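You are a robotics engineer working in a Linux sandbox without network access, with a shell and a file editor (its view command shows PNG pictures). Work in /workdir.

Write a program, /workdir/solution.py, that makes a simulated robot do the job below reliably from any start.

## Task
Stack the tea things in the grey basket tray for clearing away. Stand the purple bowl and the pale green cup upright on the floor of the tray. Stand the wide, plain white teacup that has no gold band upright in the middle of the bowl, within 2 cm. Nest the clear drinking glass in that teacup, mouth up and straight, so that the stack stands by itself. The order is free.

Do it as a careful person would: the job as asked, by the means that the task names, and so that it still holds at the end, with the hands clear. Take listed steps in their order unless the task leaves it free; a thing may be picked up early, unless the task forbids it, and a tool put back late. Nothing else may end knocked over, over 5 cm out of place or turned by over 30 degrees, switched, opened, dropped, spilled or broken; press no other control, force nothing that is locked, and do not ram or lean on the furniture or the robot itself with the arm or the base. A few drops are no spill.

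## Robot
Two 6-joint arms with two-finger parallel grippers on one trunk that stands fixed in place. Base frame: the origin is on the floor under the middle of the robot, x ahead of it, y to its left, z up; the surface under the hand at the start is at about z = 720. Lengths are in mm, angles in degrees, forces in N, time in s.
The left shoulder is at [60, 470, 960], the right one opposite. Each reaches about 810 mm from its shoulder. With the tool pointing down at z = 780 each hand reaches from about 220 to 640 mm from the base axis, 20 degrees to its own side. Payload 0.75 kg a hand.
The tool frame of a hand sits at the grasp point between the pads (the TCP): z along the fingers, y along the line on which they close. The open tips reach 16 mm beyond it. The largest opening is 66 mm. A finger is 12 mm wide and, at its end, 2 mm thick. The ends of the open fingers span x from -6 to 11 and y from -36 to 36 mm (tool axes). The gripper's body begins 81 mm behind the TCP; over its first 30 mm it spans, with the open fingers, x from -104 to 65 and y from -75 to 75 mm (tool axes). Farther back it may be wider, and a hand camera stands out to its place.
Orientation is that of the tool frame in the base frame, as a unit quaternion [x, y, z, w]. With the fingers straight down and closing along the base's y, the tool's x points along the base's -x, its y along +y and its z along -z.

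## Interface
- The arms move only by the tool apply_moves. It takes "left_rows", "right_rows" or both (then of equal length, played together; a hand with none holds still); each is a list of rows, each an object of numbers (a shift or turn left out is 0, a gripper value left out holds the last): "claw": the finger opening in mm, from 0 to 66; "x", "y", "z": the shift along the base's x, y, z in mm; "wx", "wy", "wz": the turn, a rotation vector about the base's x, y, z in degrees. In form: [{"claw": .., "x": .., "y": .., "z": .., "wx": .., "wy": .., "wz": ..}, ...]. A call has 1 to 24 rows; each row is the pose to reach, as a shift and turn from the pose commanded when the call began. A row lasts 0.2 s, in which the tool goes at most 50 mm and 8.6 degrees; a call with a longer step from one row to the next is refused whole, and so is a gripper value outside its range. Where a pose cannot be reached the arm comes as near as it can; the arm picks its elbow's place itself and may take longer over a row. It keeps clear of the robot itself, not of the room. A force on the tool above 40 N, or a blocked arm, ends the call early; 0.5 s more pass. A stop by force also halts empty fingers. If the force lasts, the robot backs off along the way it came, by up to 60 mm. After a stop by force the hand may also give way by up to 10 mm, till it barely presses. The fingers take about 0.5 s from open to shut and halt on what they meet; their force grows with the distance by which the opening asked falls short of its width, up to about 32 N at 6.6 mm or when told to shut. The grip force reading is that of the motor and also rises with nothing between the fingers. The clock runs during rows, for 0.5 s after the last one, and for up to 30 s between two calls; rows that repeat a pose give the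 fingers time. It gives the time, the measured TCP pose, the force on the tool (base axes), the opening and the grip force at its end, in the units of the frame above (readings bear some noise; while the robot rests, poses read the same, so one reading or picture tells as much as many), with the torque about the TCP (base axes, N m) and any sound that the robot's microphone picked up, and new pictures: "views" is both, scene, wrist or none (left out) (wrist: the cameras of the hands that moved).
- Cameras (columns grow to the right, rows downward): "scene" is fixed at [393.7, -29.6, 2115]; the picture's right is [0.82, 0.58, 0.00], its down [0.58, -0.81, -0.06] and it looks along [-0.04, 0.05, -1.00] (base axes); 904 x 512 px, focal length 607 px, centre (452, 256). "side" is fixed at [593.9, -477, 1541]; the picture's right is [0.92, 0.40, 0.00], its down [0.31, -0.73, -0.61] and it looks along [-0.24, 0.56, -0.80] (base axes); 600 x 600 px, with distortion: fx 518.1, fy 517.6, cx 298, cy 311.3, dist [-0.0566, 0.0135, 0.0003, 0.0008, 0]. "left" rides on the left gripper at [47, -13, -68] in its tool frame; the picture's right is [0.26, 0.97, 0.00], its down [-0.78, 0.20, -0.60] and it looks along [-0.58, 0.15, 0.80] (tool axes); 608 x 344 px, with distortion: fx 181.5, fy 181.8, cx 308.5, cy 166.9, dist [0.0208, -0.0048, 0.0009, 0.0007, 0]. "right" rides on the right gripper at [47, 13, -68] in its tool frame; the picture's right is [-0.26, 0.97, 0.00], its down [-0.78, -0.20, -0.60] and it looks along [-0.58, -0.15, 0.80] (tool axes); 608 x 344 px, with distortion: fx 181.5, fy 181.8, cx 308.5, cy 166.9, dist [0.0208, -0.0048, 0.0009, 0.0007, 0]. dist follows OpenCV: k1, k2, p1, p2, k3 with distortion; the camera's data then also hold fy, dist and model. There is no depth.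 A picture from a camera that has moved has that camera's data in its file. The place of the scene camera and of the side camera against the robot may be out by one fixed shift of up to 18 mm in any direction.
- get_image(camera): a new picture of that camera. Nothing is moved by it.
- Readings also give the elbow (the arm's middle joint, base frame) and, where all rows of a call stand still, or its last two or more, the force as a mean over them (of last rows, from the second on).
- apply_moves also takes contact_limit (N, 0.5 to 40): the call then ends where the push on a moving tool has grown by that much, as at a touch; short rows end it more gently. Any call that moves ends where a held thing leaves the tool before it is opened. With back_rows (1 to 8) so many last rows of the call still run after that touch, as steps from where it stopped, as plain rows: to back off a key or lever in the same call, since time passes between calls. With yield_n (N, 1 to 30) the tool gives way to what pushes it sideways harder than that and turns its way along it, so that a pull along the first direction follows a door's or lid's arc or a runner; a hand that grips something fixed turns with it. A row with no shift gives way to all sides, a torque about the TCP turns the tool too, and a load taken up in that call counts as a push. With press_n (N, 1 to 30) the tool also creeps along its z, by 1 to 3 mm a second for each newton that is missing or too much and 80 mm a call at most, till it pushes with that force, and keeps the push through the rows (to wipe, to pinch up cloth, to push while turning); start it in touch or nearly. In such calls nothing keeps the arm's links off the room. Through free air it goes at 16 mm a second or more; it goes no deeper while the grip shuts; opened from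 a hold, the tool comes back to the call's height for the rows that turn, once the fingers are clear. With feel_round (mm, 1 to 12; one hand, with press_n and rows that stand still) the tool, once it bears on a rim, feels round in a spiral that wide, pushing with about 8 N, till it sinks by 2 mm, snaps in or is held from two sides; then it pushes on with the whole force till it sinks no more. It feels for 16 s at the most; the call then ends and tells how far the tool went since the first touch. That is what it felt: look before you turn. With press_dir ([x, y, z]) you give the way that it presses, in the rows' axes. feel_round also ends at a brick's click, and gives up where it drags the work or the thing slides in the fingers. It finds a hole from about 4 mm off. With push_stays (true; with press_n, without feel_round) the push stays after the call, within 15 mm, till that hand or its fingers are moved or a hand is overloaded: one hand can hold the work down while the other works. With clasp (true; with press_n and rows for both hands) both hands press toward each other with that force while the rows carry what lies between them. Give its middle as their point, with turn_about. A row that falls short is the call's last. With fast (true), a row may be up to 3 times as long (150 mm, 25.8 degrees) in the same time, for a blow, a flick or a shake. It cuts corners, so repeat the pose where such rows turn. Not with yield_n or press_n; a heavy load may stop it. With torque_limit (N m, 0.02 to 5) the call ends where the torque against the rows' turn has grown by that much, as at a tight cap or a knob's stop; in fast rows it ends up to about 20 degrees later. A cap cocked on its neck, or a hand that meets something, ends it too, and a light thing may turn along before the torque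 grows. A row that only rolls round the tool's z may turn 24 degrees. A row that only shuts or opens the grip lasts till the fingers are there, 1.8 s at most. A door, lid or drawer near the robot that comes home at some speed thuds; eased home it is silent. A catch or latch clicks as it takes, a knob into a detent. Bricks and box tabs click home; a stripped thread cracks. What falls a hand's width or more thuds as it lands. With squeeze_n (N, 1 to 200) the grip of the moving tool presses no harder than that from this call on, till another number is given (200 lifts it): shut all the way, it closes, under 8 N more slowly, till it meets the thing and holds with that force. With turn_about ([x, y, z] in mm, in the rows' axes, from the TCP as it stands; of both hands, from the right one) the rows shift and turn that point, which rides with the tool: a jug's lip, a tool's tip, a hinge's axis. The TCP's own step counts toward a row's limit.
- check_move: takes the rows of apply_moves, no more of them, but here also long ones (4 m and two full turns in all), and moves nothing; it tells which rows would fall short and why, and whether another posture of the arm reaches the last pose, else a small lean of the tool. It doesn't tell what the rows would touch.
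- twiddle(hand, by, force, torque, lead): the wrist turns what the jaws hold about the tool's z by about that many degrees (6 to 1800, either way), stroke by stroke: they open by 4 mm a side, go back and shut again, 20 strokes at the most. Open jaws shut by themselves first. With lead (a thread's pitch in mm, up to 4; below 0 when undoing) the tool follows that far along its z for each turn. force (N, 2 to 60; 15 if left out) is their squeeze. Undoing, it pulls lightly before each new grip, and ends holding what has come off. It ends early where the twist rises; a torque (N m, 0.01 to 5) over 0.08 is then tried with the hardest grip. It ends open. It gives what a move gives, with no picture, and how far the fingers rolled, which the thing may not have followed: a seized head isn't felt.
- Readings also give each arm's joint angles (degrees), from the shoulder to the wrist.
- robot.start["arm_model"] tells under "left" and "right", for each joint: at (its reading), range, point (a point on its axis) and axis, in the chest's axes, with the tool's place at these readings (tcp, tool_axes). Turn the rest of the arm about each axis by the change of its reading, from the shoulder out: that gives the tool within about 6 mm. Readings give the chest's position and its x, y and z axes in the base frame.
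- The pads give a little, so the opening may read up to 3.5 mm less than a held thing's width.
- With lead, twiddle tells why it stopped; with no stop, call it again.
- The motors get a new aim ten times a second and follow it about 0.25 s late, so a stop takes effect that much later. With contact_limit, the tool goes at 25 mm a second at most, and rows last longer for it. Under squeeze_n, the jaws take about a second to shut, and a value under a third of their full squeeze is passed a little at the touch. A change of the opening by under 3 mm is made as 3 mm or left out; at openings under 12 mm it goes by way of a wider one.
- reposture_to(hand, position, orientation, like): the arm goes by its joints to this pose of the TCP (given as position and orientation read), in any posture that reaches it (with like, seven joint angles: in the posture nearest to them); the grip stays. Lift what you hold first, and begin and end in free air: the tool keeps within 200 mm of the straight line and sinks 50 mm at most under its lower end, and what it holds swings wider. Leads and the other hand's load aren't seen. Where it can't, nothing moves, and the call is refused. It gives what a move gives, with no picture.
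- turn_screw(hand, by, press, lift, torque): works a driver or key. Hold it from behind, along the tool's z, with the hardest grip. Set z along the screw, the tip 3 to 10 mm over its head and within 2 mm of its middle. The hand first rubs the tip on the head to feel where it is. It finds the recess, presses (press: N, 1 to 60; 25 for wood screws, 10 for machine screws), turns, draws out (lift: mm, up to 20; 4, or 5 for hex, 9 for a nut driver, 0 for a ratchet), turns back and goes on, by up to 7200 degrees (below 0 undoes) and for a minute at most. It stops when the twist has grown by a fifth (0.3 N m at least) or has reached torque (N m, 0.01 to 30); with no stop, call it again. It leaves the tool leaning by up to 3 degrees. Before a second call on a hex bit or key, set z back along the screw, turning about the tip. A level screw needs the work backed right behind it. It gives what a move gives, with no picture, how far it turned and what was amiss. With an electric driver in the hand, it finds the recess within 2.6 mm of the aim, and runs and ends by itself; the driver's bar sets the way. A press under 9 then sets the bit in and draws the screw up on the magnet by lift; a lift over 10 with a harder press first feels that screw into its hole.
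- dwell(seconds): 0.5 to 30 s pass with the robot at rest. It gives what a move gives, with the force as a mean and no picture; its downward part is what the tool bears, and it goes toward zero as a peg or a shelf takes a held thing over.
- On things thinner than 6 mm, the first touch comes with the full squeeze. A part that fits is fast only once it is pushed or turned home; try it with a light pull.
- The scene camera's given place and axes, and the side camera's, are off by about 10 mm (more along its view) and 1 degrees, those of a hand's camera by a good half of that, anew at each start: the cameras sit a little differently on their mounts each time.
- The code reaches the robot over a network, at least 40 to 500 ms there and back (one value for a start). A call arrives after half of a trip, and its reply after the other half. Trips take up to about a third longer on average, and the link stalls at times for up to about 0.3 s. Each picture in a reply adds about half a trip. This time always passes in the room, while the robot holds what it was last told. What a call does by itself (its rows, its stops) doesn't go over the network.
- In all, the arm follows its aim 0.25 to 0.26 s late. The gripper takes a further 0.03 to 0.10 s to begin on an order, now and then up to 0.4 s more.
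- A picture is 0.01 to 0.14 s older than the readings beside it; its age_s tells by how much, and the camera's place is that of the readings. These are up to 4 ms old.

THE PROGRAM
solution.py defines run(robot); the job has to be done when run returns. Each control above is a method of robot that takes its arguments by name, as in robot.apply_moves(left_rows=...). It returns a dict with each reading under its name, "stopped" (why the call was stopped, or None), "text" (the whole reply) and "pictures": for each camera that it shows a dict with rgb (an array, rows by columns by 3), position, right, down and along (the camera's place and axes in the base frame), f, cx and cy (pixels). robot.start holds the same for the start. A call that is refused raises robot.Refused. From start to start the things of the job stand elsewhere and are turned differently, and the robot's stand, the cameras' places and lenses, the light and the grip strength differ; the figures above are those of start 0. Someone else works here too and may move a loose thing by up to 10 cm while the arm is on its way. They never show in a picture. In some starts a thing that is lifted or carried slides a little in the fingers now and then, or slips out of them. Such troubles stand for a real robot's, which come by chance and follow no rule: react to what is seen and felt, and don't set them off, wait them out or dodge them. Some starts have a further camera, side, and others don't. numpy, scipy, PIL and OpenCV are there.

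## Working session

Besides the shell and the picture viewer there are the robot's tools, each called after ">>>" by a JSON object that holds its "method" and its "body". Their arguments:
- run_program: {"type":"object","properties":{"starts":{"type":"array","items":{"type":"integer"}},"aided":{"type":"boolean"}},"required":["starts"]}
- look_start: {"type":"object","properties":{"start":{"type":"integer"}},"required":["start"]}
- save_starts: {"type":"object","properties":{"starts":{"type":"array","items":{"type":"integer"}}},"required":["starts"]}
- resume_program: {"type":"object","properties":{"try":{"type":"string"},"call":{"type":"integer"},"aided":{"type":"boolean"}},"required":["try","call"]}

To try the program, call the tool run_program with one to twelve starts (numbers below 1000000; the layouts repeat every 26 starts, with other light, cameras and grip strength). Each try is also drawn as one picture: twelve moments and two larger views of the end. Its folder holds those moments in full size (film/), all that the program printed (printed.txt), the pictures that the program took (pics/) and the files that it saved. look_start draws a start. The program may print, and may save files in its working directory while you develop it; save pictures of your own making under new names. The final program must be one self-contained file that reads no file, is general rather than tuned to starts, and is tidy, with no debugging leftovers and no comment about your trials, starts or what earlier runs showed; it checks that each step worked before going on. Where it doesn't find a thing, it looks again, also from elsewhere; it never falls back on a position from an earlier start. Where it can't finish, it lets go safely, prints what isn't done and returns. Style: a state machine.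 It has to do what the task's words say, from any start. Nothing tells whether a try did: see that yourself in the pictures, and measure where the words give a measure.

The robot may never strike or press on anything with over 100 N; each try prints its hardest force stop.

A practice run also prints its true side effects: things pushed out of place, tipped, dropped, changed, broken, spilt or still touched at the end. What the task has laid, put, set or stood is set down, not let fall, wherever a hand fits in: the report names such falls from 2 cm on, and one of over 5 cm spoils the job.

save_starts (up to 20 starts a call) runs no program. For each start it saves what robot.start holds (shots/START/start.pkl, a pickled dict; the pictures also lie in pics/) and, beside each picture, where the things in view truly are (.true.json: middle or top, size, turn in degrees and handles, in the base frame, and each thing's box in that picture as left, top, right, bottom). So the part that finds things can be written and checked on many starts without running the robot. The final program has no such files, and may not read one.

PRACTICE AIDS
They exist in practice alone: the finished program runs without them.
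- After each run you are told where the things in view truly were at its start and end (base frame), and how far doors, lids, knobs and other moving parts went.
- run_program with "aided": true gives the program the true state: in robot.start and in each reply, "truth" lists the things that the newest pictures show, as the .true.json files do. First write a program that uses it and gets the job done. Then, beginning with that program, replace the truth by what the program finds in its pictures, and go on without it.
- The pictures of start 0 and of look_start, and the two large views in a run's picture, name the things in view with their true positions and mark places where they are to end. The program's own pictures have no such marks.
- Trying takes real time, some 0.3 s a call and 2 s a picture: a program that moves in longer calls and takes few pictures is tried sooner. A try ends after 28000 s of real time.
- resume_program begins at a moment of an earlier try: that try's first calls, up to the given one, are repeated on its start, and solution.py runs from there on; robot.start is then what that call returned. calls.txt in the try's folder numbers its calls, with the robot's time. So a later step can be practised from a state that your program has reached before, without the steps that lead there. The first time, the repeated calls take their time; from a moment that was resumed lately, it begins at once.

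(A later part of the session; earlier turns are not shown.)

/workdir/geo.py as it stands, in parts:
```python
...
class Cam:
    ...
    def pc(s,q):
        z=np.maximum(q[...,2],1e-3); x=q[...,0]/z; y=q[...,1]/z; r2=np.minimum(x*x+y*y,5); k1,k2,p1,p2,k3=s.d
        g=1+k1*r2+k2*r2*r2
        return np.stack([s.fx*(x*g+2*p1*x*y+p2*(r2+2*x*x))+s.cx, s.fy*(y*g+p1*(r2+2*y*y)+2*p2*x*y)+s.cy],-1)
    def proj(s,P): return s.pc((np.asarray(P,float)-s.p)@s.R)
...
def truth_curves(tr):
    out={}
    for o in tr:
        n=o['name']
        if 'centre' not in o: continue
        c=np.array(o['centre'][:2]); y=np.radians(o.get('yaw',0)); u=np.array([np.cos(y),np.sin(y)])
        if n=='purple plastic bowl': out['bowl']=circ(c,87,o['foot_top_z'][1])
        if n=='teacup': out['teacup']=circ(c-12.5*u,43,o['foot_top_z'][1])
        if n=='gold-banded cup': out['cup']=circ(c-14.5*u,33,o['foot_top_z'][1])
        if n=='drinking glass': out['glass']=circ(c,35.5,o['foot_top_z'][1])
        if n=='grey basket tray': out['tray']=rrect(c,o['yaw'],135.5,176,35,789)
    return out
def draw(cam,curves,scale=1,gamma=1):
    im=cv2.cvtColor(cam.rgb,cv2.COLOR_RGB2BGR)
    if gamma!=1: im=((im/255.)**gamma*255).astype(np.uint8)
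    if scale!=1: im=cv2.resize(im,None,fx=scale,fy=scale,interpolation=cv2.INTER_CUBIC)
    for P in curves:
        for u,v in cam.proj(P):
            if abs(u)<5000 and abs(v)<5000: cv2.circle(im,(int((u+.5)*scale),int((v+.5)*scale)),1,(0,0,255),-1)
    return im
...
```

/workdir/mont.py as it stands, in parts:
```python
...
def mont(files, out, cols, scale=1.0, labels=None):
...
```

```bash
cd /workdir; cat > fitdev.py <<'E'
import numpy as np, cv2, pickle
from scipy.spatial.transform import Rotation as Rot
from scipy.optimize import least_squares
from scipy.ndimage import map_coordinates
from geo import *
NA=72
ANG=np.linspace(0,2*np.pi,NA,endpoint=False)
SHAPE={'bowl':[(86,81),(87,76),(62,0)],'teacup':[(42.5,62),(42,35),(35,15),(22,0)],'cup':[(33,70),(32,5),(29,0)],
       'tray':[(134.5,175,35,69),(135.5,176,36,64),(118,158,28,0)],'glass':[(35.5,108),(26,0)]}
def ring_pts(name,shape):
    out=[]
    for r in shape:
        if name=='tray':
            a,b,c,z=r; t=(np.arange(NA)//18)*np.pi/2+(np.arange(NA)%18)/17*np.pi/2
            k=np.arange(NA)//18; sx=np.array([1,-1,-1,1])[k]; sy=np.array([1,1,-1,-1])[k]
            out.append(np.c_[sx*(a-c)+c*np.cos(t),sy*(b-c)+c*np.sin(t),np.full(NA,z)])
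        else: out.append(np.c_[r[0]*np.cos(ANG),r[0]*np.sin(ANG),np.full(NA,r[1])])
    return np.vstack(out)
def place(P,pose):
    x,y,z,yaw=pose; c,s=np.cos(yaw),np.sin(yaw)
    return P@np.array([[c,s,0],[-s,c,0],[0,0,1]])+[x,y,z]
def truth_poses(tr):
    out={}
    for o in tr:
        n=o['name']
        if 'centre' not in o or 'yaw' not in o: continue
        c=np.array(o['centre'][:2]); y=np.radians(o['yaw']); u=np.array([np.cos(y),np.sin(y)]); z=o.get('foot_top_z',[720])[0]
        k={'purple plastic bowl':('bowl',0),'teacup':('teacup',12.5),'gold-banded cup':('cup',14.5),'drinking glass':('glass',0),'grey basket tray':('tray',0)}.get(n)
        if k: out[k[0]]=np.r_[c-k[1]*u,z,y]
    return out
def hull_idx(W,cam):
    q=(W[:,:2]-cam.p[:2])/(cam.p[2]-W[:,2:])
    return cv2.convexHull((q*1000).astype(np.float32),returnPoints=False,clockwise=False)[:,0]
def samples(W,cam,step=4):
    h=hull_idx(W,cam); i=h; j=np.roll(h,-1)
    # dense param then thin
    L=np.linalg.norm(W[i]-W[j],axis=1); n=np.maximum(1,(L/2).astype(int))
    I=np.repeat(i,n); J=np.repeat(j,n); f=np.concatenate([(np.arange(k)+.5)/k for k in n])
    P=W[I]*(1-f[:,None])+W[J]*f[:,None]
    q=(P-cam.p)@cam.R; uv=cam.pc(q); H,Wd=cam.rgb.shape[:2]
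    ok=(q[:,2]>0.35*np.linalg.norm(q,axis=1))&(uv[:,0]>3)&(uv[:,0]<Wd-4)&(uv[:,1]>3)&(uv[:,1]<H-4)
    s=np.r_[0,np.cumsum(np.minimum(np.linalg.norm(np.diff(uv,axis=0),axis=1),step))]
    ok&=np.r_[True,np.diff((s/step).astype(int))>0]
    I,J,f,P,uv=I[ok],J[ok],f[ok],P[ok],uv[ok]
    T=W[J]-W[I]; T/=np.linalg.norm(T,axis=1)[:,None]+1e-9
    t=cam.proj(P+T*.2)-uv; t/=np.linalg.norm(t,axis=1)[:,None]+1e-12
    nrm=np.c_[-t[:,1],t[:,0]]
    return I,J,f,P,uv,nrm
def feats(rgb):
    x=rgb.astype(np.float32)
    lum=cv2.GaussianBlur(x.mean(2),(0,0),0.7)
    pur=cv2.GaussianBlur(x[...,2]-x[...,1],(0,0),0.7)
    return {'lum':lum,'pur':pur+0.3*lum}
def finger_mask(hand,shape=(344,608)):
    m=np.zeros(shape,np.uint8)
    A=np.array([(0,110),(150,115),(258,108),(258,140),(150,344),(0,344)]); B=np.array([(356,140),(385,140),(608,255),(608,344),(385,344)])
    for P in (A,B):
        P=P.copy()
        if hand=='right': P[:,0]=617-P[:,0]; P[P[:,0]<12,0]=0
        cv2.fillPoly(m,[P.astype(np.int32)],1)
    return m
def occluded(P,cam,name,Ws):
    bad=np.zeros(len(P),bool)
    q=(P[:,:2]-cam.p[:2])/(cam.p[2]-P[:,2:])
    for k,W in Ws.items():
        if k==name: continue
        g=(W[:,:2]-cam.p[:2])/(cam.p[2]-W[:,2:]); h=g[hull_idx(W,cam)]
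        e=np.roll(h,-1,0)-h; e/=np.linalg.norm(e,axis=1)[:,None]+1e-12
        d=(e[None,:,0]*(q[:,None,1]-h[None,:,1])-e[None,:,1]*(q[:,None,0]-h[None,:,0])).min(1)
        bad|=d>-0.015
    return bad
def search(F,uv,n,rng):
    t=np.arange(-rng-1,rng+1.01,0.5)
    g=uv[:,None]+n[:,None]*t[None,:,None]
    v=map_coordinates(F,[g[...,1],g[...,0]],order=1,mode='nearest')
    d=(v[:,:-4]-v[:,4:])/2; t=t[2:-2]
    w=np.exp(-0.5*(t/(rng*0.9))**2)
    k=np.argmax(d*w,1); k=np.clip(k,1,len(t)-2); r=np.arange(len(k))
    for _ in range(2):
        k=np.clip(k+(d[r,k+1]>d[r,k]).astype(int)-(d[r,k-1]>d[r,k]),1,len(t)-2)
    a,b,c=d[r,k-1],d[r,k],d[r,k+1]; den=a-2*b+c
    off=t[k]+0.5*np.clip(0.5*(a-c)/np.where(den<-1e-6,den,-1e9),-1,1)
    return off,b,(b>=a)&(b>=c)&(b>4)
def moved(cam,x):
    import copy
    c=copy.copy(cam); c.p=cam.p+x[:3]; c.R=Rot.from_rotvec(x[3:6],degrees=True).as_matrix()@cam.R; return c
def measure(cam,F,poses,shapes,mask,rng,names=('tray','bowl','teacup','cup')):
    Ws={k:place(ring_pts(k,shapes[k]),p) for k,p in poses.items()}
    M=[]
    for k in names:
        if k not in Ws: continue
        I,J,f,P,uv,n=samples(Ws[k],cam)
        if len(I)==0: continue
        ok=~occluded(P,cam,k,Ws)
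        if mask is not None: ok&=mask[uv[:,1].astype(int),uv[:,0].astype(int)]==0
        if not ok.any(): continue
        I,J,f,P,uv,n=[a[ok] for a in (I,J,f,P,uv,n)]
        if rng==0: M.append((k,P,uv,n)); continue
        off,st,good=search(F['pur' if k=='bowl' else 'lum'],uv,n,rng)
        M.append((k,I[good],J[good],f[good],P[good],(uv+n*off[:,None])[good],n[good]))
    return M
def coarse(cam,F,poses,shapes,mask,span,stepd):
    M=measure(cam,F,poses,shapes,mask,0); G={}
    sig=max(1.5,cam.fx*np.radians(stepd)*0.8)
    for k in F:
        b=cv2.GaussianBlur(F[k],(0,0),sig); G[k]=(cv2.Sobel(b,-1,1,0)/8*sig,cv2.Sobel(b,-1,0,1)/8*sig)
    a=np.arange(-span,span+.01,stepd); roll=np.arange(-span,span+.01,stepd*1.5)
    best=(-1e9,None); H,W=cam.rgb.shape[:2]
    X=np.array([(i,j,k) for i in a for j in a for k in roll]); Rs=Rot.from_rotvec(X,degrees=True).as_matrix()@cam.R
    sc=np.zeros(len(X))
    for k,P,uv,n in M:
        P=P[::2];n=n[::2]
        u=cam.pc(np.einsum('ni,kij->knj',P-cam.p,Rs)); gx,gy=G['pur' if k=='bowl' else 'lum']
        x=np.clip(u[...,0]+.5,0,W-1).astype(int); y=np.clip(u[...,1]+.5,0,H-1).astype(int)
        sc+=np.clip(-(gx[y,x]*n[:,0]+gy[y,x]*n[:,1]),-3,15).sum(1)
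    return np.r_[0,0,0,X[np.argmax(sc)]]
def fitcam(cam,poses,shapes,mask,x0=None,span=6,stepd=1,F=None):
    F=F or feats(cam.rgb)
    x=coarse(cam,F,poses,shapes,mask,span,stepd) if x0 is None else x0
    for rng in ((10,8,5,3,2) if x0 is None else (3,2)):
        M=measure(moved(cam,x),F,poses,shapes,mask,rng)
        if not M: return x,M,9,None
        P=np.vstack([m[4] for m in M]); U=np.vstack([m[5] for m in M]); N=np.vstack([m[6] for m in M])
        def res(x): return np.r_[((moved(cam,x).proj(P)-U)*N).sum(1),x[:3]/30,x[3:]/10]
        r=least_squares(res,x,loss='cauchy',f_scale=max(0.5,rng/5)); x=r.x
    e=res(x)[:-6]
    return x,M,np.median(np.abs(e)) if len(e) else 9,np.linalg.pinv(r.jac.T@r.jac)
E
cat > t1.py <<'E'
from fitdev import *; from mont import mont
import glob,sys
views=[]
for run in sorted(glob.glob('runs/003_*')):
    L=pickle.load(open(run+'/log.pkl','rb')); poses=truth_poses(L[0][2]['truth'])
    for i,(tag,h,r) in enumerate(L):
        if 'truth' in r and r['truth']: poses={**poses,**truth_poses(r['truth'])}
        if h in r.get('pictures',{}) and not tag.startswith('claw'):
            cam=Cam(r['pictures'][h]); x,M,e,C=fitcam(cam,poses,SHAPE,finger_mask(h))
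            views.append(dict(run=run,i=i,tag=tag,h=h,cam=cam,x=x,poses=dict(poses),e=e,C=C,n=sum(len(m[1]) for m in M),q=r[h+'_joint angles'],p=r[h+'_position'],o=r[h+'_orientation'],am=L[0][2]['arm_model'][h]))
pickle.dump(views,open('views.pkl','wb'))
for v in views[:44]: print(v['h'][0],v['tag'][:6],v['n'],round(v['e'],2),np.round(v['x'],1))
ims=[]
for v in views[1:44:4]+views[50:51]:
    c=moved(v['cam'],v['x']); M=measure(c,None,v['poses'],SHAPE,finger_mask(v['h']),0,names=list(SHAPE))
    ims.append(draw(c,[m[1] for m in M],gamma=.7)[:260])
mont(ims,'v/a.png',3)
E
time python3 t1.py
```

```text
r park 34 0.12 [ 0.   7.4 -6.9  0.1  0.1 -0.5]
l rnd 174 0.22 [-4.9  7.6  1.3 -0.9  1.2  4.4]
l rnd 175 0.16 [-4.5  7.6  3.5 -0.1  0.8  3.2]
l rnd 184 0.35 [ 2.  11.7  2.9 -1.1  2.2  3.9]
l rnd 175 0.2 [-3.2  8.4  3.7 -0.5  1.4  4. ]
l rnd 151 0.12 [ 2.9  3.3  5.5 -0.4  3.3  3.9]
l rnd 179 0.21 [-13.9  -0.2  -6.3   1.2  -0.4   3.3]
l rnd 182 0.29 [-2.2  9.5  3.8 -1.   1.6  4.3]
l rnd 210 0.15 [4.  0.4 8.3 0.  2.8 3. ]
l rnd 203 0.33 [ 1.2  2.9  8.5 -0.9  3.3  4. ]
l rnd 202 0.18 [ 0.1  2.7  6.6 -1.   3.2  3.2]
l rnd 132 0.15 [ 1.6 -4.   0.7  1.4  2.3  3.8]
l rnd 162 0.24 [-1.   9.   1.9 -0.5  2.1  3.6]
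l tray 214 0.19 [-1.8  1.4  6.5  0.4  2.1  3.6]
l purple 120 0.08 [ 1.   0.   5.6 -0.7  2.6  3.9]
l purple 123 0.09 [-3.5 -1.6  6.  -1.1  1.5  4.9]
l purple 65 0.07 [ 2.9  1.   2.4 -2.3  1.4  1.7]
l purple 166 0.21 [-3.1 -0.8  2.   1.4  1.4  4.2]
l teacup 97 0.3 [ 9.1 -8.6  0.3  3.6  5.1  2.2]
l teacup 101 0.24 [ 2.7  8.9  1.2 -3.3  3.3  3.6]
l teacup 78 0.2 [ 3.   5.8  4.9 -2.1  2.8  3.5]
l teacup 114 0.2 [-0.1  7.2 -0.1  0.4  4.7  2.7]
r rnd 142 0.16 [ 4.2 -3.1  1.2  0.3  0.8  0. ]
r rnd 100 0.07 [10.9 -5.  -9.8  0.3  0.4 -0.5]
r rnd 115 0.18 [ 7.8 -2.1  3.3 -0.   1.4  0.1]
r rnd 179 0.16 [ 5.  -0.7 -0.4  0.1  0.6 -0.3]
r rnd 166 0.19 [ 1.6 -3.9 -1.7  0.6  0.3  0. ]
r rnd 91 0.33 [ 17.9 -19.5   2.9   1.3   1.6   1.8]
r rnd 143 0.13 [ 3.7 -2.9  0.8  0.4  0.7 -0. ]
r rnd 63 0.09 [-5.5 -7.   3.4  2.1 -1.  -0.3]
r rnd 233 0.25 [ 4.3 -0.2 -1.9  0.   0.3 -0.2]
r rnd 106 0.24 [ 1.2 -4.8 -0.   0.9  0.4 -0.2]
r rnd 134 0.12 [ 2.8 -0.8  0.2 -0.1  0.4 -0.3]
r rnd 109 0.08 [ 4.6 -3.7  1.   0.6  0.6 -0.1]
r tray 168 0.18 [ 2.1 -4.4  0.2  0.7  0.3 -0.1]
r drinki 47 0.26 [-21.4  -3.3 -40.2  -0.6  -4.6   0.3]
r drinki 66 0.12 [-10.6   2.5  -9.1   0.8  -1.1  -1.2]
r drinki 16 0.11 [ 39.4 -58.  -20.1   3.3  -1.2  -1.9]
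r drinki 103 0.2 [-1.9 -1.9 -2.5  0.1 -0.3 -0.3]
r gold-b 67 0.14 [-8.8  2.6 -3.5  0.1 -0.6 -1. ]
r gold-b 48 0.13 [-7.9  6.9 -2.  -0.7 -0.7 -1.6]
r gold-b 101 0.2 [ 3.2 -3.8  0.9  0.4  0.6  0.3]
r gold-b 92 0.15 [ 7.  -3.7 -7.6  0.8 -0.3 -0.3]
r park 17 0.05 [ -4.9 -52.4  -1.7  -2.2  -0.2   2.8]
real	0m15.605s
user	0m14.367s
sys	0m0.997s
```

View /workdir/v/a.png

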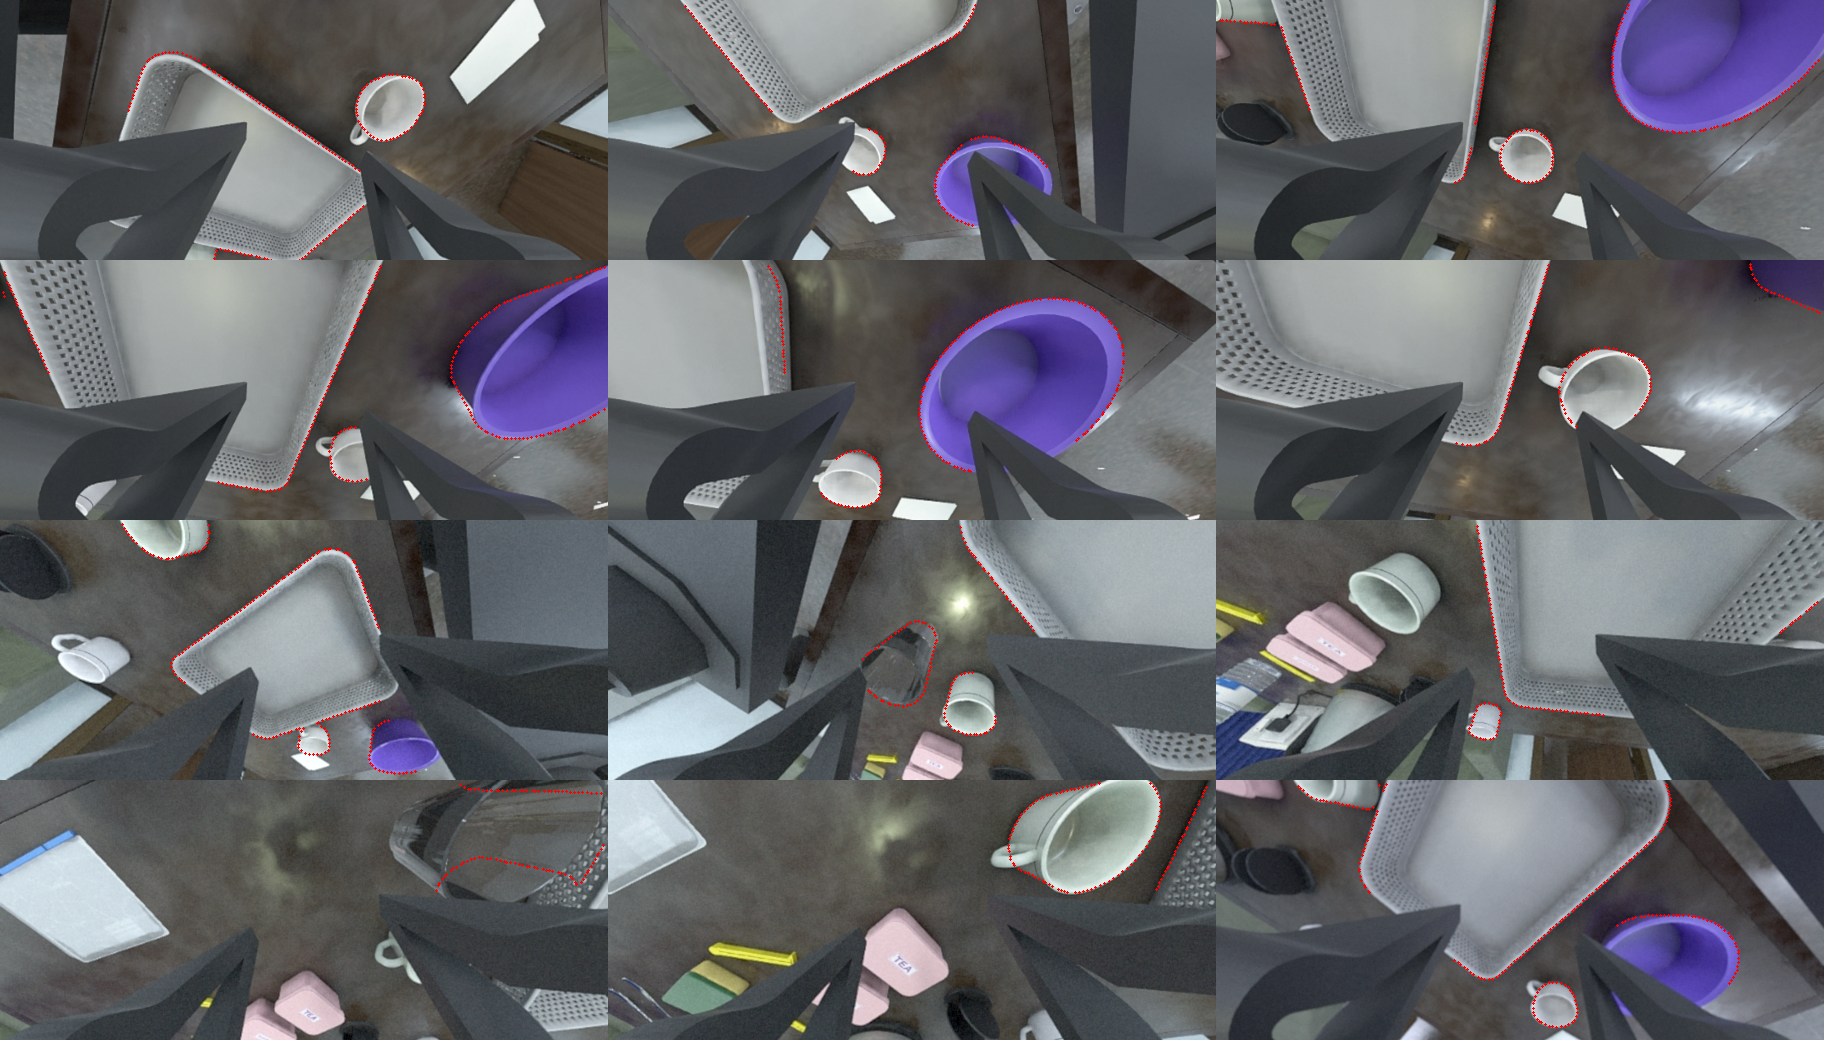

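```bash
cd /workdir; cat > kin.py <<'E'
import numpy as np
from scipy.spatial.transform import Rotation as Rot
IDX=[0,1,3,4,5,6]
def rotm(a,deg):
    t=np.radians(deg); K=np.array([[0,-a[2],a[1]],[a[2],0,-a[0]],[-a[1],a[0],0]])
    return np.eye(3)+np.sin(t)*K+(1-np.cos(t))*K@K
def fk(am,q):
    R=np.eye(3); t=np.zeros(3); pts=[];axs=[]
    for j in IDX:
        p=np.array(am['point'][j])+[0,0,960]; a=np.array(am['axis'][j]); a=a/np.linalg.norm(a)
        pts.append(R@p+t); axs.append(R@a)
        Q=rotm(a,q[j]-am['at'][j]); t=t+R@(p-Q@p); R=R@Q
    return R@(np.array(am['tcp'])+[0,0,960])+t, R@np.array(am['tool_axes']).T, np.array(pts), np.array(axs)
E
cat > t2.py <<'E'
from fitdev import *; from kin import *
views=pickle.load(open('views.pkl','rb'))
np.set_printoptions(precision=2,suppress=True,linewidth=200)
v=views[1]
for h in ('left','right'):
    am=[v for v in views if v['h']==h][0]['am']
    p,R,P,A=fk(am,np.zeros(7)); print(h,p,'\n',R,'\n',P,'\n',A)
E_=[]
for v in views:
    p,R,P,A=fk(v['am'],v['q']); E_.append(np.r_[p-v['p'],(Rot.from_matrix(R)*Rot.from_quat(v['o']).inv()).as_rotvec(degrees=True)])
print(np.abs(E_).max(0),np.std(E_,0))
# per view errors at the TCP for well constrained views
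for run in sorted({v['run'] for v in views}):
  for h in ('left','right'):
    V=[v for v in views if v['run']==run and v['h']==h and v['C'] is not None and v['n']>130 and np.sqrt(np.trace(v['C'][:3,:3]))<3]
    rows=[];rhs=[]
    for v in V:
        p,R,P,A=fk(v['am'],v['q']); c=v['cam'].p
        J=np.zeros((6,12))
        for j in range(6): J[:3,j]=np.cross(A[j],c-P[j])*np.pi/180; J[3:,j]=A[j]
        J[:3,6:9]=R; J[3:,9:12]=R
        W=np.linalg.cholesky(np.linalg.inv(v['C']*0.25+np.diag([1,1,1,.04,.04,.04]))).T
        v['J']=J; rows.append(W@J); rhs.append(W@v['x'])
    pr=np.diag(1/np.array([1,1,1,3,3,3,5,5,5,.7,.7,.7]))
    d=np.linalg.lstsq(np.vstack(rows+[pr]),np.r_[np.concatenate(rhs),np.zeros(12)],rcond=None)[0]
    e=np.array([v['x']-v['J']@d for v in V])
    print(run[-6:],h[0],len(V),d,'res',e.std(0),'raw',np.sqrt((np.array([v['x'] for v in V])**2).mean(0)))
E
python3 t2.py
```

```text
left [ 119.46  469.97 1759.67] 
 [[ 1.  0. -0.]
 [-0.  1. -0.]
 [ 0.  0.  1.]] 
 [[  60.    470.    911.9 ]
 [  60.    470.    960.  ]
 [ 119.55  470.03 1260.01]
 [ 119.53  470.02 1460.03]
 [ 119.56  470.   1559.96]
 [ 119.57  469.98 1664.66]] 
 [[ 0.  0. -1.]
 [-0.  1.  0.]
 [-0.  1.  0.]
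 [ 0.  0. -1.]
 [ 0.  1.  0.]
 [-0.  0. -1.]]
right [ 119.48 -470.   1759.8 ] 
 [[ 1. -0. -0.]
 [ 0.  1.  0.]
 [ 0. -0.  1.]] 
 [[  60.   -470.    912.  ]
 [  60.   -470.    960.  ]
 [ 119.58 -469.98 1260.04]
 [ 119.62 -470.04 1460.  ]
 [ 119.59 -470.   1559.99]
 [ 119.6  -470.   1664.8 ]] 
 [[ 0.  0.  1.]
 [-0.  1.  0.]
 [-0.  1. -0.]
 [ 0. -0.  1.]
 [ 0.  1.  0.]
 [ 0.  0.  1.]]
[0.75 0.82 0.74 0.17 0.17 0.18] [0.23 0.24 0.3  0.05 0.06 0.06]
start0 l 10 [-1.34  0.07 -0.37  2.22  1.83  1.94  5.2  -2.06 -0.49 -0.88 -0.65 -0.09] res [3.76 1.46 4.53 0.64 0.95 0.25] raw [5.18 6.19 5.15 0.97 2.04 3.85]
start0 r 6 [-0.25  0.06 -0.13  0.26 -0.11 -0.2  -0.62 -3.39  0.51 -0.33  0.36  0.04] res [0.67 0.46 0.92 0.1  0.19 0.11] raw [3.68 2.98 1.21 0.44 0.52 0.14]
start3 l 11 [-1.86  0.45 -1.07  3.51  1.96 -0.65  5.96 -1.28 -0.65 -0.3  -0.2   0.03] res [1.95 2.87 2.04 0.52 0.39 0.35] raw [2.66 5.82 5.62 1.42 3.25 1.81]
start3 r 6 [ 1.38 -0.52  0.99 -2.39 -2.16  1.47 -2.77  0.03  4.47 -0.11 -0.89  0.06] res [0.59 1.02 0.88 0.11 0.19 0.14] raw [2.9  6.27 6.18 0.76 3.2  0.78]
start4 l 10 [-1.71 -0.82  0.73  4.61 -0.07 -3.33  8.78  1.39  4.01  0.27 -0.37  0.14] res [2.64 1.19 2.04 0.35 0.47 0.29] raw [7.03 9.22 3.45 3.59 2.73 1.19]
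start4 r 4 [  1.56  -0.43   0.8   -3.4   -0.6   -0.73 -12.36   0.35   0.08  -0.73   0.26  -0.1 ] res [1.45 1.47 5.67 0.63 0.49 0.35] raw [3.05 9.31 8.91 2.26 1.9  2.98]
start5 l 5 [ 0.6   0.95 -1.01 -3.93  2.92  0.9  -4.73  1.44  0.94 -0.25  0.07 -0.05] res [1.22 0.89 1.22 0.15 0.24 0.13] raw [4.27 3.99 3.74 4.79 0.71 1.51]
start5 r 5 [ 0.21  0.93 -0.6  -1.43  1.04  1.26 -4.09 -4.81 -0.17 -0.15 -0.47  0.15] res [1.   0.65 2.49 0.47 0.44 0.05] raw [4.39 4.13 5.35 1.94 0.52 1.24]
start7 l 11 [-0.28  0.02  0.04  0.43 -0.29  3.94  4.45  5.04 -2.75 -0.98 -0.32 -0.33] res [1.65 2.52 2.59 0.47 0.31 0.15] raw [2.99 3.99 3.22 0.87 0.84 4.57]
start7 r 9 [ 0.56 -0.34  0.91 -0.61 -2.39 -1.47  7.1  -5.78 -1.59  0.24 -0.54  0.02] res [1.07 1.69 0.91 0.26 0.17 0.09] raw [5.94 5.08 2.98 1.13 2.33 1.76]
```

```bash
cd /workdir; cat > ba.py <<'E'
from fitdev import *; from kin import *; from mont import mont
import scipy.sparse as sp, scipy.sparse.linalg as sla, copy
np.set_printoptions(precision=2,suppress=True,linewidth=200)
views=[v for v in pickle.load(open('views.pkl','rb')) if v['tag']!='park']
shapes={'bowl':[[84,81],[87,77],[66,10],[58,0]],'teacup':[[42,62],[42.5,59],[42,40],[39,25],[32,12],[22,0]],'cup':[[32.5,70],[33,67],[31,8],[27,0]],
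       'tray':[[133.5,174,35,69],[135.5,176,36,65],[118,158,28,3]],'glass':[[35.5,108],[26,0]]}
free=[('bowl',0,0),('bowl',1,0),('bowl',1,1),('bowl',2,0),('bowl',3,0)]+[('teacup',i,0) for i in range(6)]+[('cup',i,0) for i in range(4)]+[('tray',i,j) for i in range(3) for j in range(3)]+[('tray',1,3),('tray',0,3)]
groups=sorted({(v['run'],v['h']) for v in views}); objs=sorted({(v['run'],k) for v in views for k in ('tray','bowl','teacup','cup')})
nS=len(free); oG=nS; oO=oG+12*len(groups); oV=oO+3*len(objs); N=oV+6*len(views)
sig=np.r_[np.full(nS,3.),np.tile([1.5,1,1,3,3,3,5,5,5,.7,.7,.7],len(groups)),np.tile([.6,.6,.3],len(objs)),np.tile([1.5,1.5,1.5,.3,.3,.3],len(views))]
X=np.zeros(N)
for v in views:
    p,R,P,A=fk(v['am'],v['q']); c=v['cam'].p; J=np.zeros((6,12))
    for j in range(6): J[:3,j]=np.cross(A[j],c-P[j])*np.pi/180; J[3:,j]=A[j]
    J[:3,6:9]=R; J[3:,9:12]=R; v['J']=J; v['F']=feats(v['cam'].rgb); v['g']=groups.index((v['run'],v['h']))
for g in range(len(groups)):
    rows=[];rhs=[]
    for v in views:
        if v['g']==g and v['C'] is not None and v['n']>100:
            W=np.linalg.cholesky(np.linalg.inv(v['C']+np.diag([1,1,1,.04,.04,.04]))).T; rows.append(W@v['J']); rhs.append(W@v['x'])
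    X[oG+12*g:oG+12*g+12]=np.linalg.lstsq(np.vstack(rows+[np.diag(1/sig[oG:oG+12])]),np.r_[np.concatenate(rhs),np.zeros(12)],rcond=None)[0]
def shp(x):
    s=copy.deepcopy(shapes)
    for (k,i,j),d in zip(free,x): s[k][i][j]+=d
    return s
for it,rng in enumerate((7,5,4,3,3,2,2,2)):
    H=np.diag(1/sig**2); b=-X/sig**2; S=shp(X[:nS]); allr={}
    dS=[ring_pts(k,shp(X[:nS]+np.eye(nS)[n]*.1)[k])*10-ring_pts(k,S[k])*10 for n,(k,i,j) in enumerate(free)]
    for vi,v in enumerate(views):
        gi=np.arange(12)+oG+12*v['g']; ii=np.arange(6)+oV+6*vi
        x=v['J']@X[gi]+X[ii]; cam=moved(v['cam'],x); v['xb']=x
        poses=dict(v['poses'])
        for k in ('tray','bowl','teacup','cup'):
            d=X[oO+3*objs.index((v['run'],k)):][:3]; poses[k]=poses[k]+[d[0],d[1],0,np.radians(d[2])]
        v['pb']=poses
        for k,I,J,f,P,U,n in measure(cam,v['F'],poses,S,finger_mask(v['h']),rng):
            if len(P)<5: continue
            u=cam.proj(P); r=((u-U)*n).sum(1); allr.setdefault(k,[]).append(r)
            G=np.stack([((cam.proj(P+np.eye(3)[a]*.1)-u)*n).sum(1)*10 for a in range(3)],1)
            Jc=np.c_[-G,-np.cross(P-cam.p,G)*np.pi/180]
            Js=np.zeros((len(P),nS))
            for m,(kk,_,_) in enumerate(free):
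                if kk==k: Js[:,m]=(G*place(dS[m][I]*(1-f[:,None])+dS[m][J]*f[:,None],[0,0,0,poses[k][3]])).sum(1)
            Jo=np.c_[G[:,:2],np.cross(P-poses[k][:3],G)[:,2]*np.pi/180]
            A=np.c_[Js,Jc@v['J'],Jo,Jc]; idx=np.r_[np.arange(nS),gi,oO+3*objs.index((v['run'],k))+np.arange(3),ii]
            s=max(.5,rng/5); w=1/(1+(r/s)**2)/1.0**2
            H[np.ix_(idx,idx)]+=A.T@(A*w[:,None]); b[idx]-=A.T@(w*r)
    X+=np.linalg.solve(H,b)
    print(it,{k:round(float(np.median(np.abs(np.concatenate(r)))),2) for k,r in allr.items()})
S=shp(X[:nS])
for k in S: print(k,np.round(S[k],1).tolist())
for g,n in enumerate(groups):
    e=np.array([X[oV+6*i:][:6] for i,v in enumerate(views) if v['g']==g]); print(n[0][-6:],n[1][0],X[oG+12*g:][:12],e.std(0))
for k in ('tray','bowl','teacup','cup'): print(k,np.array([X[oO+3*i:][:3] for i,o in enumerate(objs) if o[1]==k]).round(1).tolist())
for v in views: del v['F']
pickle.dump((views,S),open('views2.pkl','wb'))
# side profiles: warp onto the vertical plane through the axis facing the camera
ims=[]
for k,half in (('bowl',100),('teacup',65),('cup',65),('glass',65)):
    cand=[]
    for v in views:
        cam=moved(v['cam'],v['xb']); p=v['pb'][k]; c=p[:3]+[0,0,40]; d=c-cam.p; u=cam.proj(c)
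        if 50<u[0]<560 and 30<u[1]<300 and d@cam.R[:,2]>0 and not finger_mask(v['h'])[int(u[1]),int(u[0])]:
            cand.append((np.degrees(np.arctan2(-d[2],np.hypot(*d[:2])))+np.linalg.norm(d)/6,cam,c,p))
    cand.sort(key=lambda t:t[0])
    for _,cam,c,p in cand[:5]:
        a=(c-cam.p)/np.linalg.norm(c-cam.p); r=np.cross(a,[0,0,1]); r/=np.linalg.norm(r); dn=np.cross(a,r)
        t=np.linspace(-half,half,330)*1.1; Pw=c+t[None,:,None]*r+t[:,None,None]*dn; u=cam.proj(Pw).astype(np.float32)
        im=cv2.remap(cam.rgb,u[...,0],u[...,1],cv2.INTER_CUBIC)[...,::-1]; ims.append(((im/255.)**.7*255).astype(np.uint8))
mont(ims,'v/a.png',5)
E
time python3 ba.py
```

```text
0 {'tray': 0.83, 'teacup': 1.07, 'cup': 0.78, 'bowl': 1.18}
1 {'tray': 0.15, 'teacup': 0.29, 'cup': 0.29, 'bowl': 0.21}
2 {'tray': 0.11, 'teacup': 0.2, 'cup': 0.23, 'bowl': 0.15}
3 {'tray': 0.09, 'teacup': 0.19, 'cup': 0.21, 'bowl': 0.13}
4 {'tray': 0.09, 'teacup': 0.18, 'cup': 0.2, 'bowl': 0.12}
5 {'tray': 0.08, 'teacup': 0.16, 'cup': 0.2, 'bowl': 0.12}
6 {'tray': 0.08, 'teacup': 0.16, 'cup': 0.19, 'bowl': 0.12}
7 {'tray': 0.08, 'teacup': 0.15, 'cup': 0.19, 'bowl': 0.11}
bowl [[79.9, 81.0], [88.0, 78.1], [66.0, 10.0], [62.8, 0.0]]
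teacup [[43.8, 62.0], [44.1, 59.0], [41.6, 40.0], [38.8, 25.0], [30.4, 12.0], [22.6, 0.0]]
cup [[33.8, 70.0], [33.0, 67.0], [31.6, 8.0], [24.6, 0.0]]
tray [[135.3, 175.8, 38.2, 68.3], [136.0, 176.3, 39.2, 67.0], [121.2, 160.6, 31.9, 3.0]]
glass [[35.5, 108.0], [26.0, 0.0]]
start0 l [-1.41  0.28 -0.76  2.46  1.99  1.92  4.48 -0.08 -2.62 -0.4  -0.24 -0.12] [1.1  1.32 1.06 0.08 0.17 0.1 ]
start0 r [-0.22 -0.04 -0.01  0.12 -0.07 -0.27 -0.96 -3.37 -0.04 -0.44  0.42  0.04] [0.25 0.43 0.25 0.06 0.05 0.04]
start3 l [-1.45  0.06 -0.68  3.11  1.77 -0.14  4.27  0.91  0.23  0.06 -0.06 -0.03] [0.44 0.62 0.51 0.08 0.06 0.07]
start3 r [ 1.47 -0.25  0.64 -2.54 -2.03  1.39 -1.58 -0.08  3.32 -0.16 -0.83  0.07] [0.44 0.58 0.3  0.08 0.04 0.08]
start4 l [-1.7  -0.64  0.46  4.51 -0.02 -3.1   8.67  2.44  4.39  0.34 -0.33  0.1 ] [0.65 0.44 0.7  0.1  0.06 0.11]
start4 r [ 0.98  0.3  -0.09 -2.51 -0.62 -1.39 -7.64  2.25  1.99  0.24 -0.03 -0.14] [0.35 0.45 0.39 0.1  0.04 0.08]
start5 l [ 0.77  1.02 -1.66 -3.99  3.27  1.03 -2.57  0.43  3.43 -0.6   0.04 -0.06] [1.33 1.65 1.55 0.24 0.28 0.25]
start5 r [ 0.38  0.64 -0.83 -1.47  1.38  1.43 -3.73 -5.77  2.63  0.07 -0.45  0.16] [0.44 0.63 1.2  0.17 0.17 0.07]
start7 l [ 0.01 -0.    0.07  0.01 -0.14  4.38  3.6   5.73 -2.93 -0.7  -0.3  -0.35] [0.16 0.3  0.24 0.05 0.03 0.05]
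start7 r [ 0.62 -0.38  0.84 -0.68 -2.23 -1.49  6.53 -5.86 -2.01  0.33 -0.44  0.03] [0.28 0.59 0.52 0.07 0.07 0.05]
tray [[-0.1, -0.0, 0.3], [0.2, 0.3, 0.1], [0.4, -0.2, 0.5], [-0.1, 0.3, 0.0], [0.3, 0.1, 0.2]]
bowl [[-0.7, 0.1, -0.0], [-0.3, -0.5, 0.0], [-0.4, -0.1, -0.0], [-0.9, 0.6, -0.0], [-0.2, 0.5, 0.0]]
teacup [[-0.1, 0.1, 0.0], [-0.2, -0.2, 0.0], [0.4, -0.3, -0.0], [-0.4, 0.5, 0.0], [0.4, 0.0, -0.0]]
cup [[-0.0, -0.5, -0.0], [0.4, 0.1, 0.0], [-0.0, -0.4, -0.0], [-0.3, -0.2, -0.0], [0.3, -0.5, 0.0]]
real	0m10.825s
user	0m10.381s
sys	0m0.611s
```

View /workdir/v/a.png

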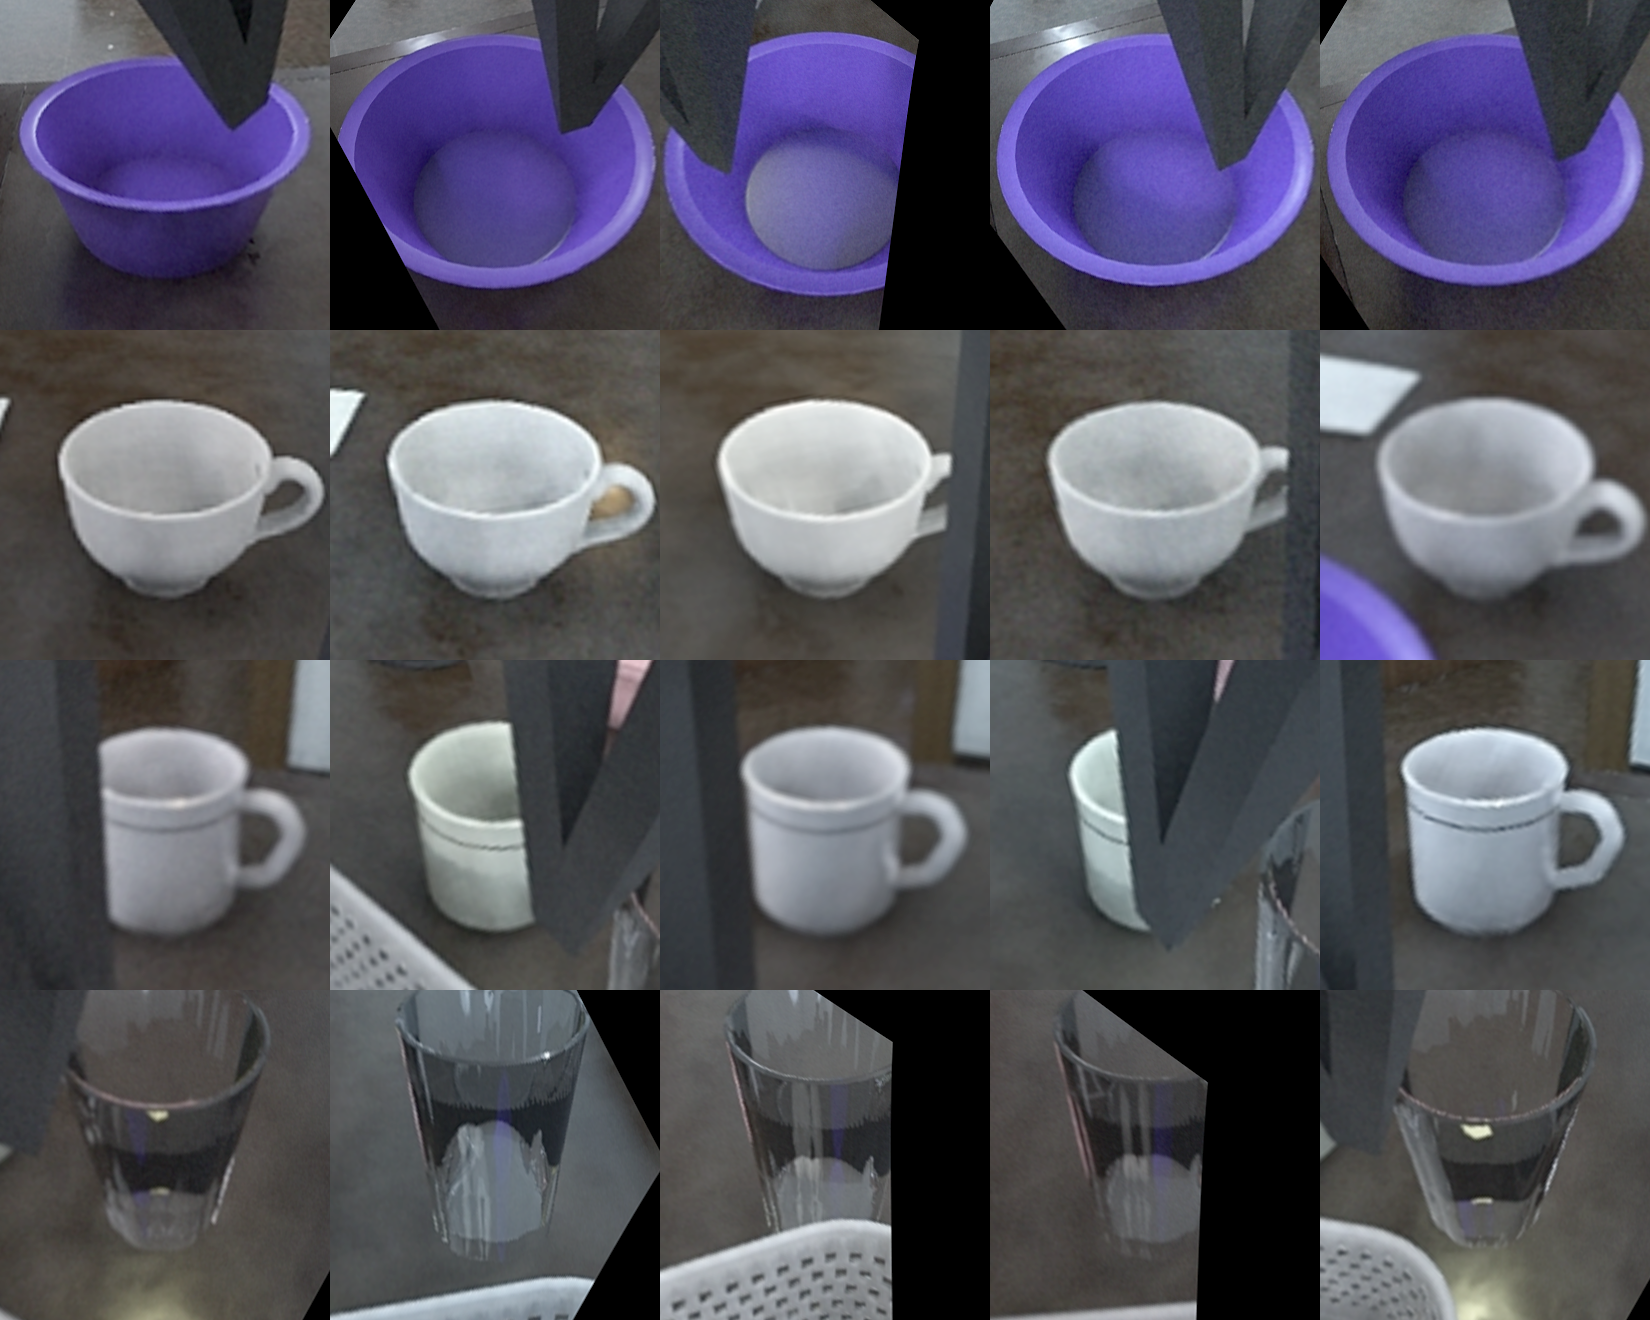

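```bash
cd /workdir; cat > t3.py <<'E'
from fitdev import *; from mont import mont
L=pickle.load(open('runs/003_start7/log.pkl','rb'))
ims=[]
for tag,h,r in L:
    if h=='left' and (tag.startswith('claw') or tag=='tray'):
        p=dict(r['pictures'][h]); R=Rot.from_quat(r[h+'_orientation']).as_matrix(); t=np.array(r[h+'_position'])
        cam=Cam(p); w=r[h+'_grip_width']/2
        print(tag,w*2,((cam.p-t)@R).round(2),(R.T@cam.R).round(4).T.tolist())
        im=draw(cam,[],scale=1.5,gamma=0.5)
        ims.append(im)
mont(ims,'v/a.png',2)
E
python3 t3.py
```

```text
tray 65.9 [ 47.56 -12.4  -67.56] [[0.2549, 0.967, 0.0013], [-0.7746, 0.205, -0.5983], [-0.5788, 0.1516, 0.8013]]
claw45 45.1 [ 47.74 -12.6  -67.8 ] [[0.2548, 0.967, 0.0003], [-0.7756, 0.2045, -0.5972], [-0.5776, 0.1519, 0.8021]]
claw25 25.1 [ 47.4  -12.4  -67.79] [[0.2552, 0.9669, 0.0007], [-0.7756, 0.2051, -0.597], [-0.5774, 0.1518, 0.8023]]
claw10 10.0 [ 47.44 -12.4  -67.8 ] [[0.255, 0.967, 0.0008], [-0.7754, 0.2049, -0.5973], [-0.5777, 0.1517, 0.802]]
```

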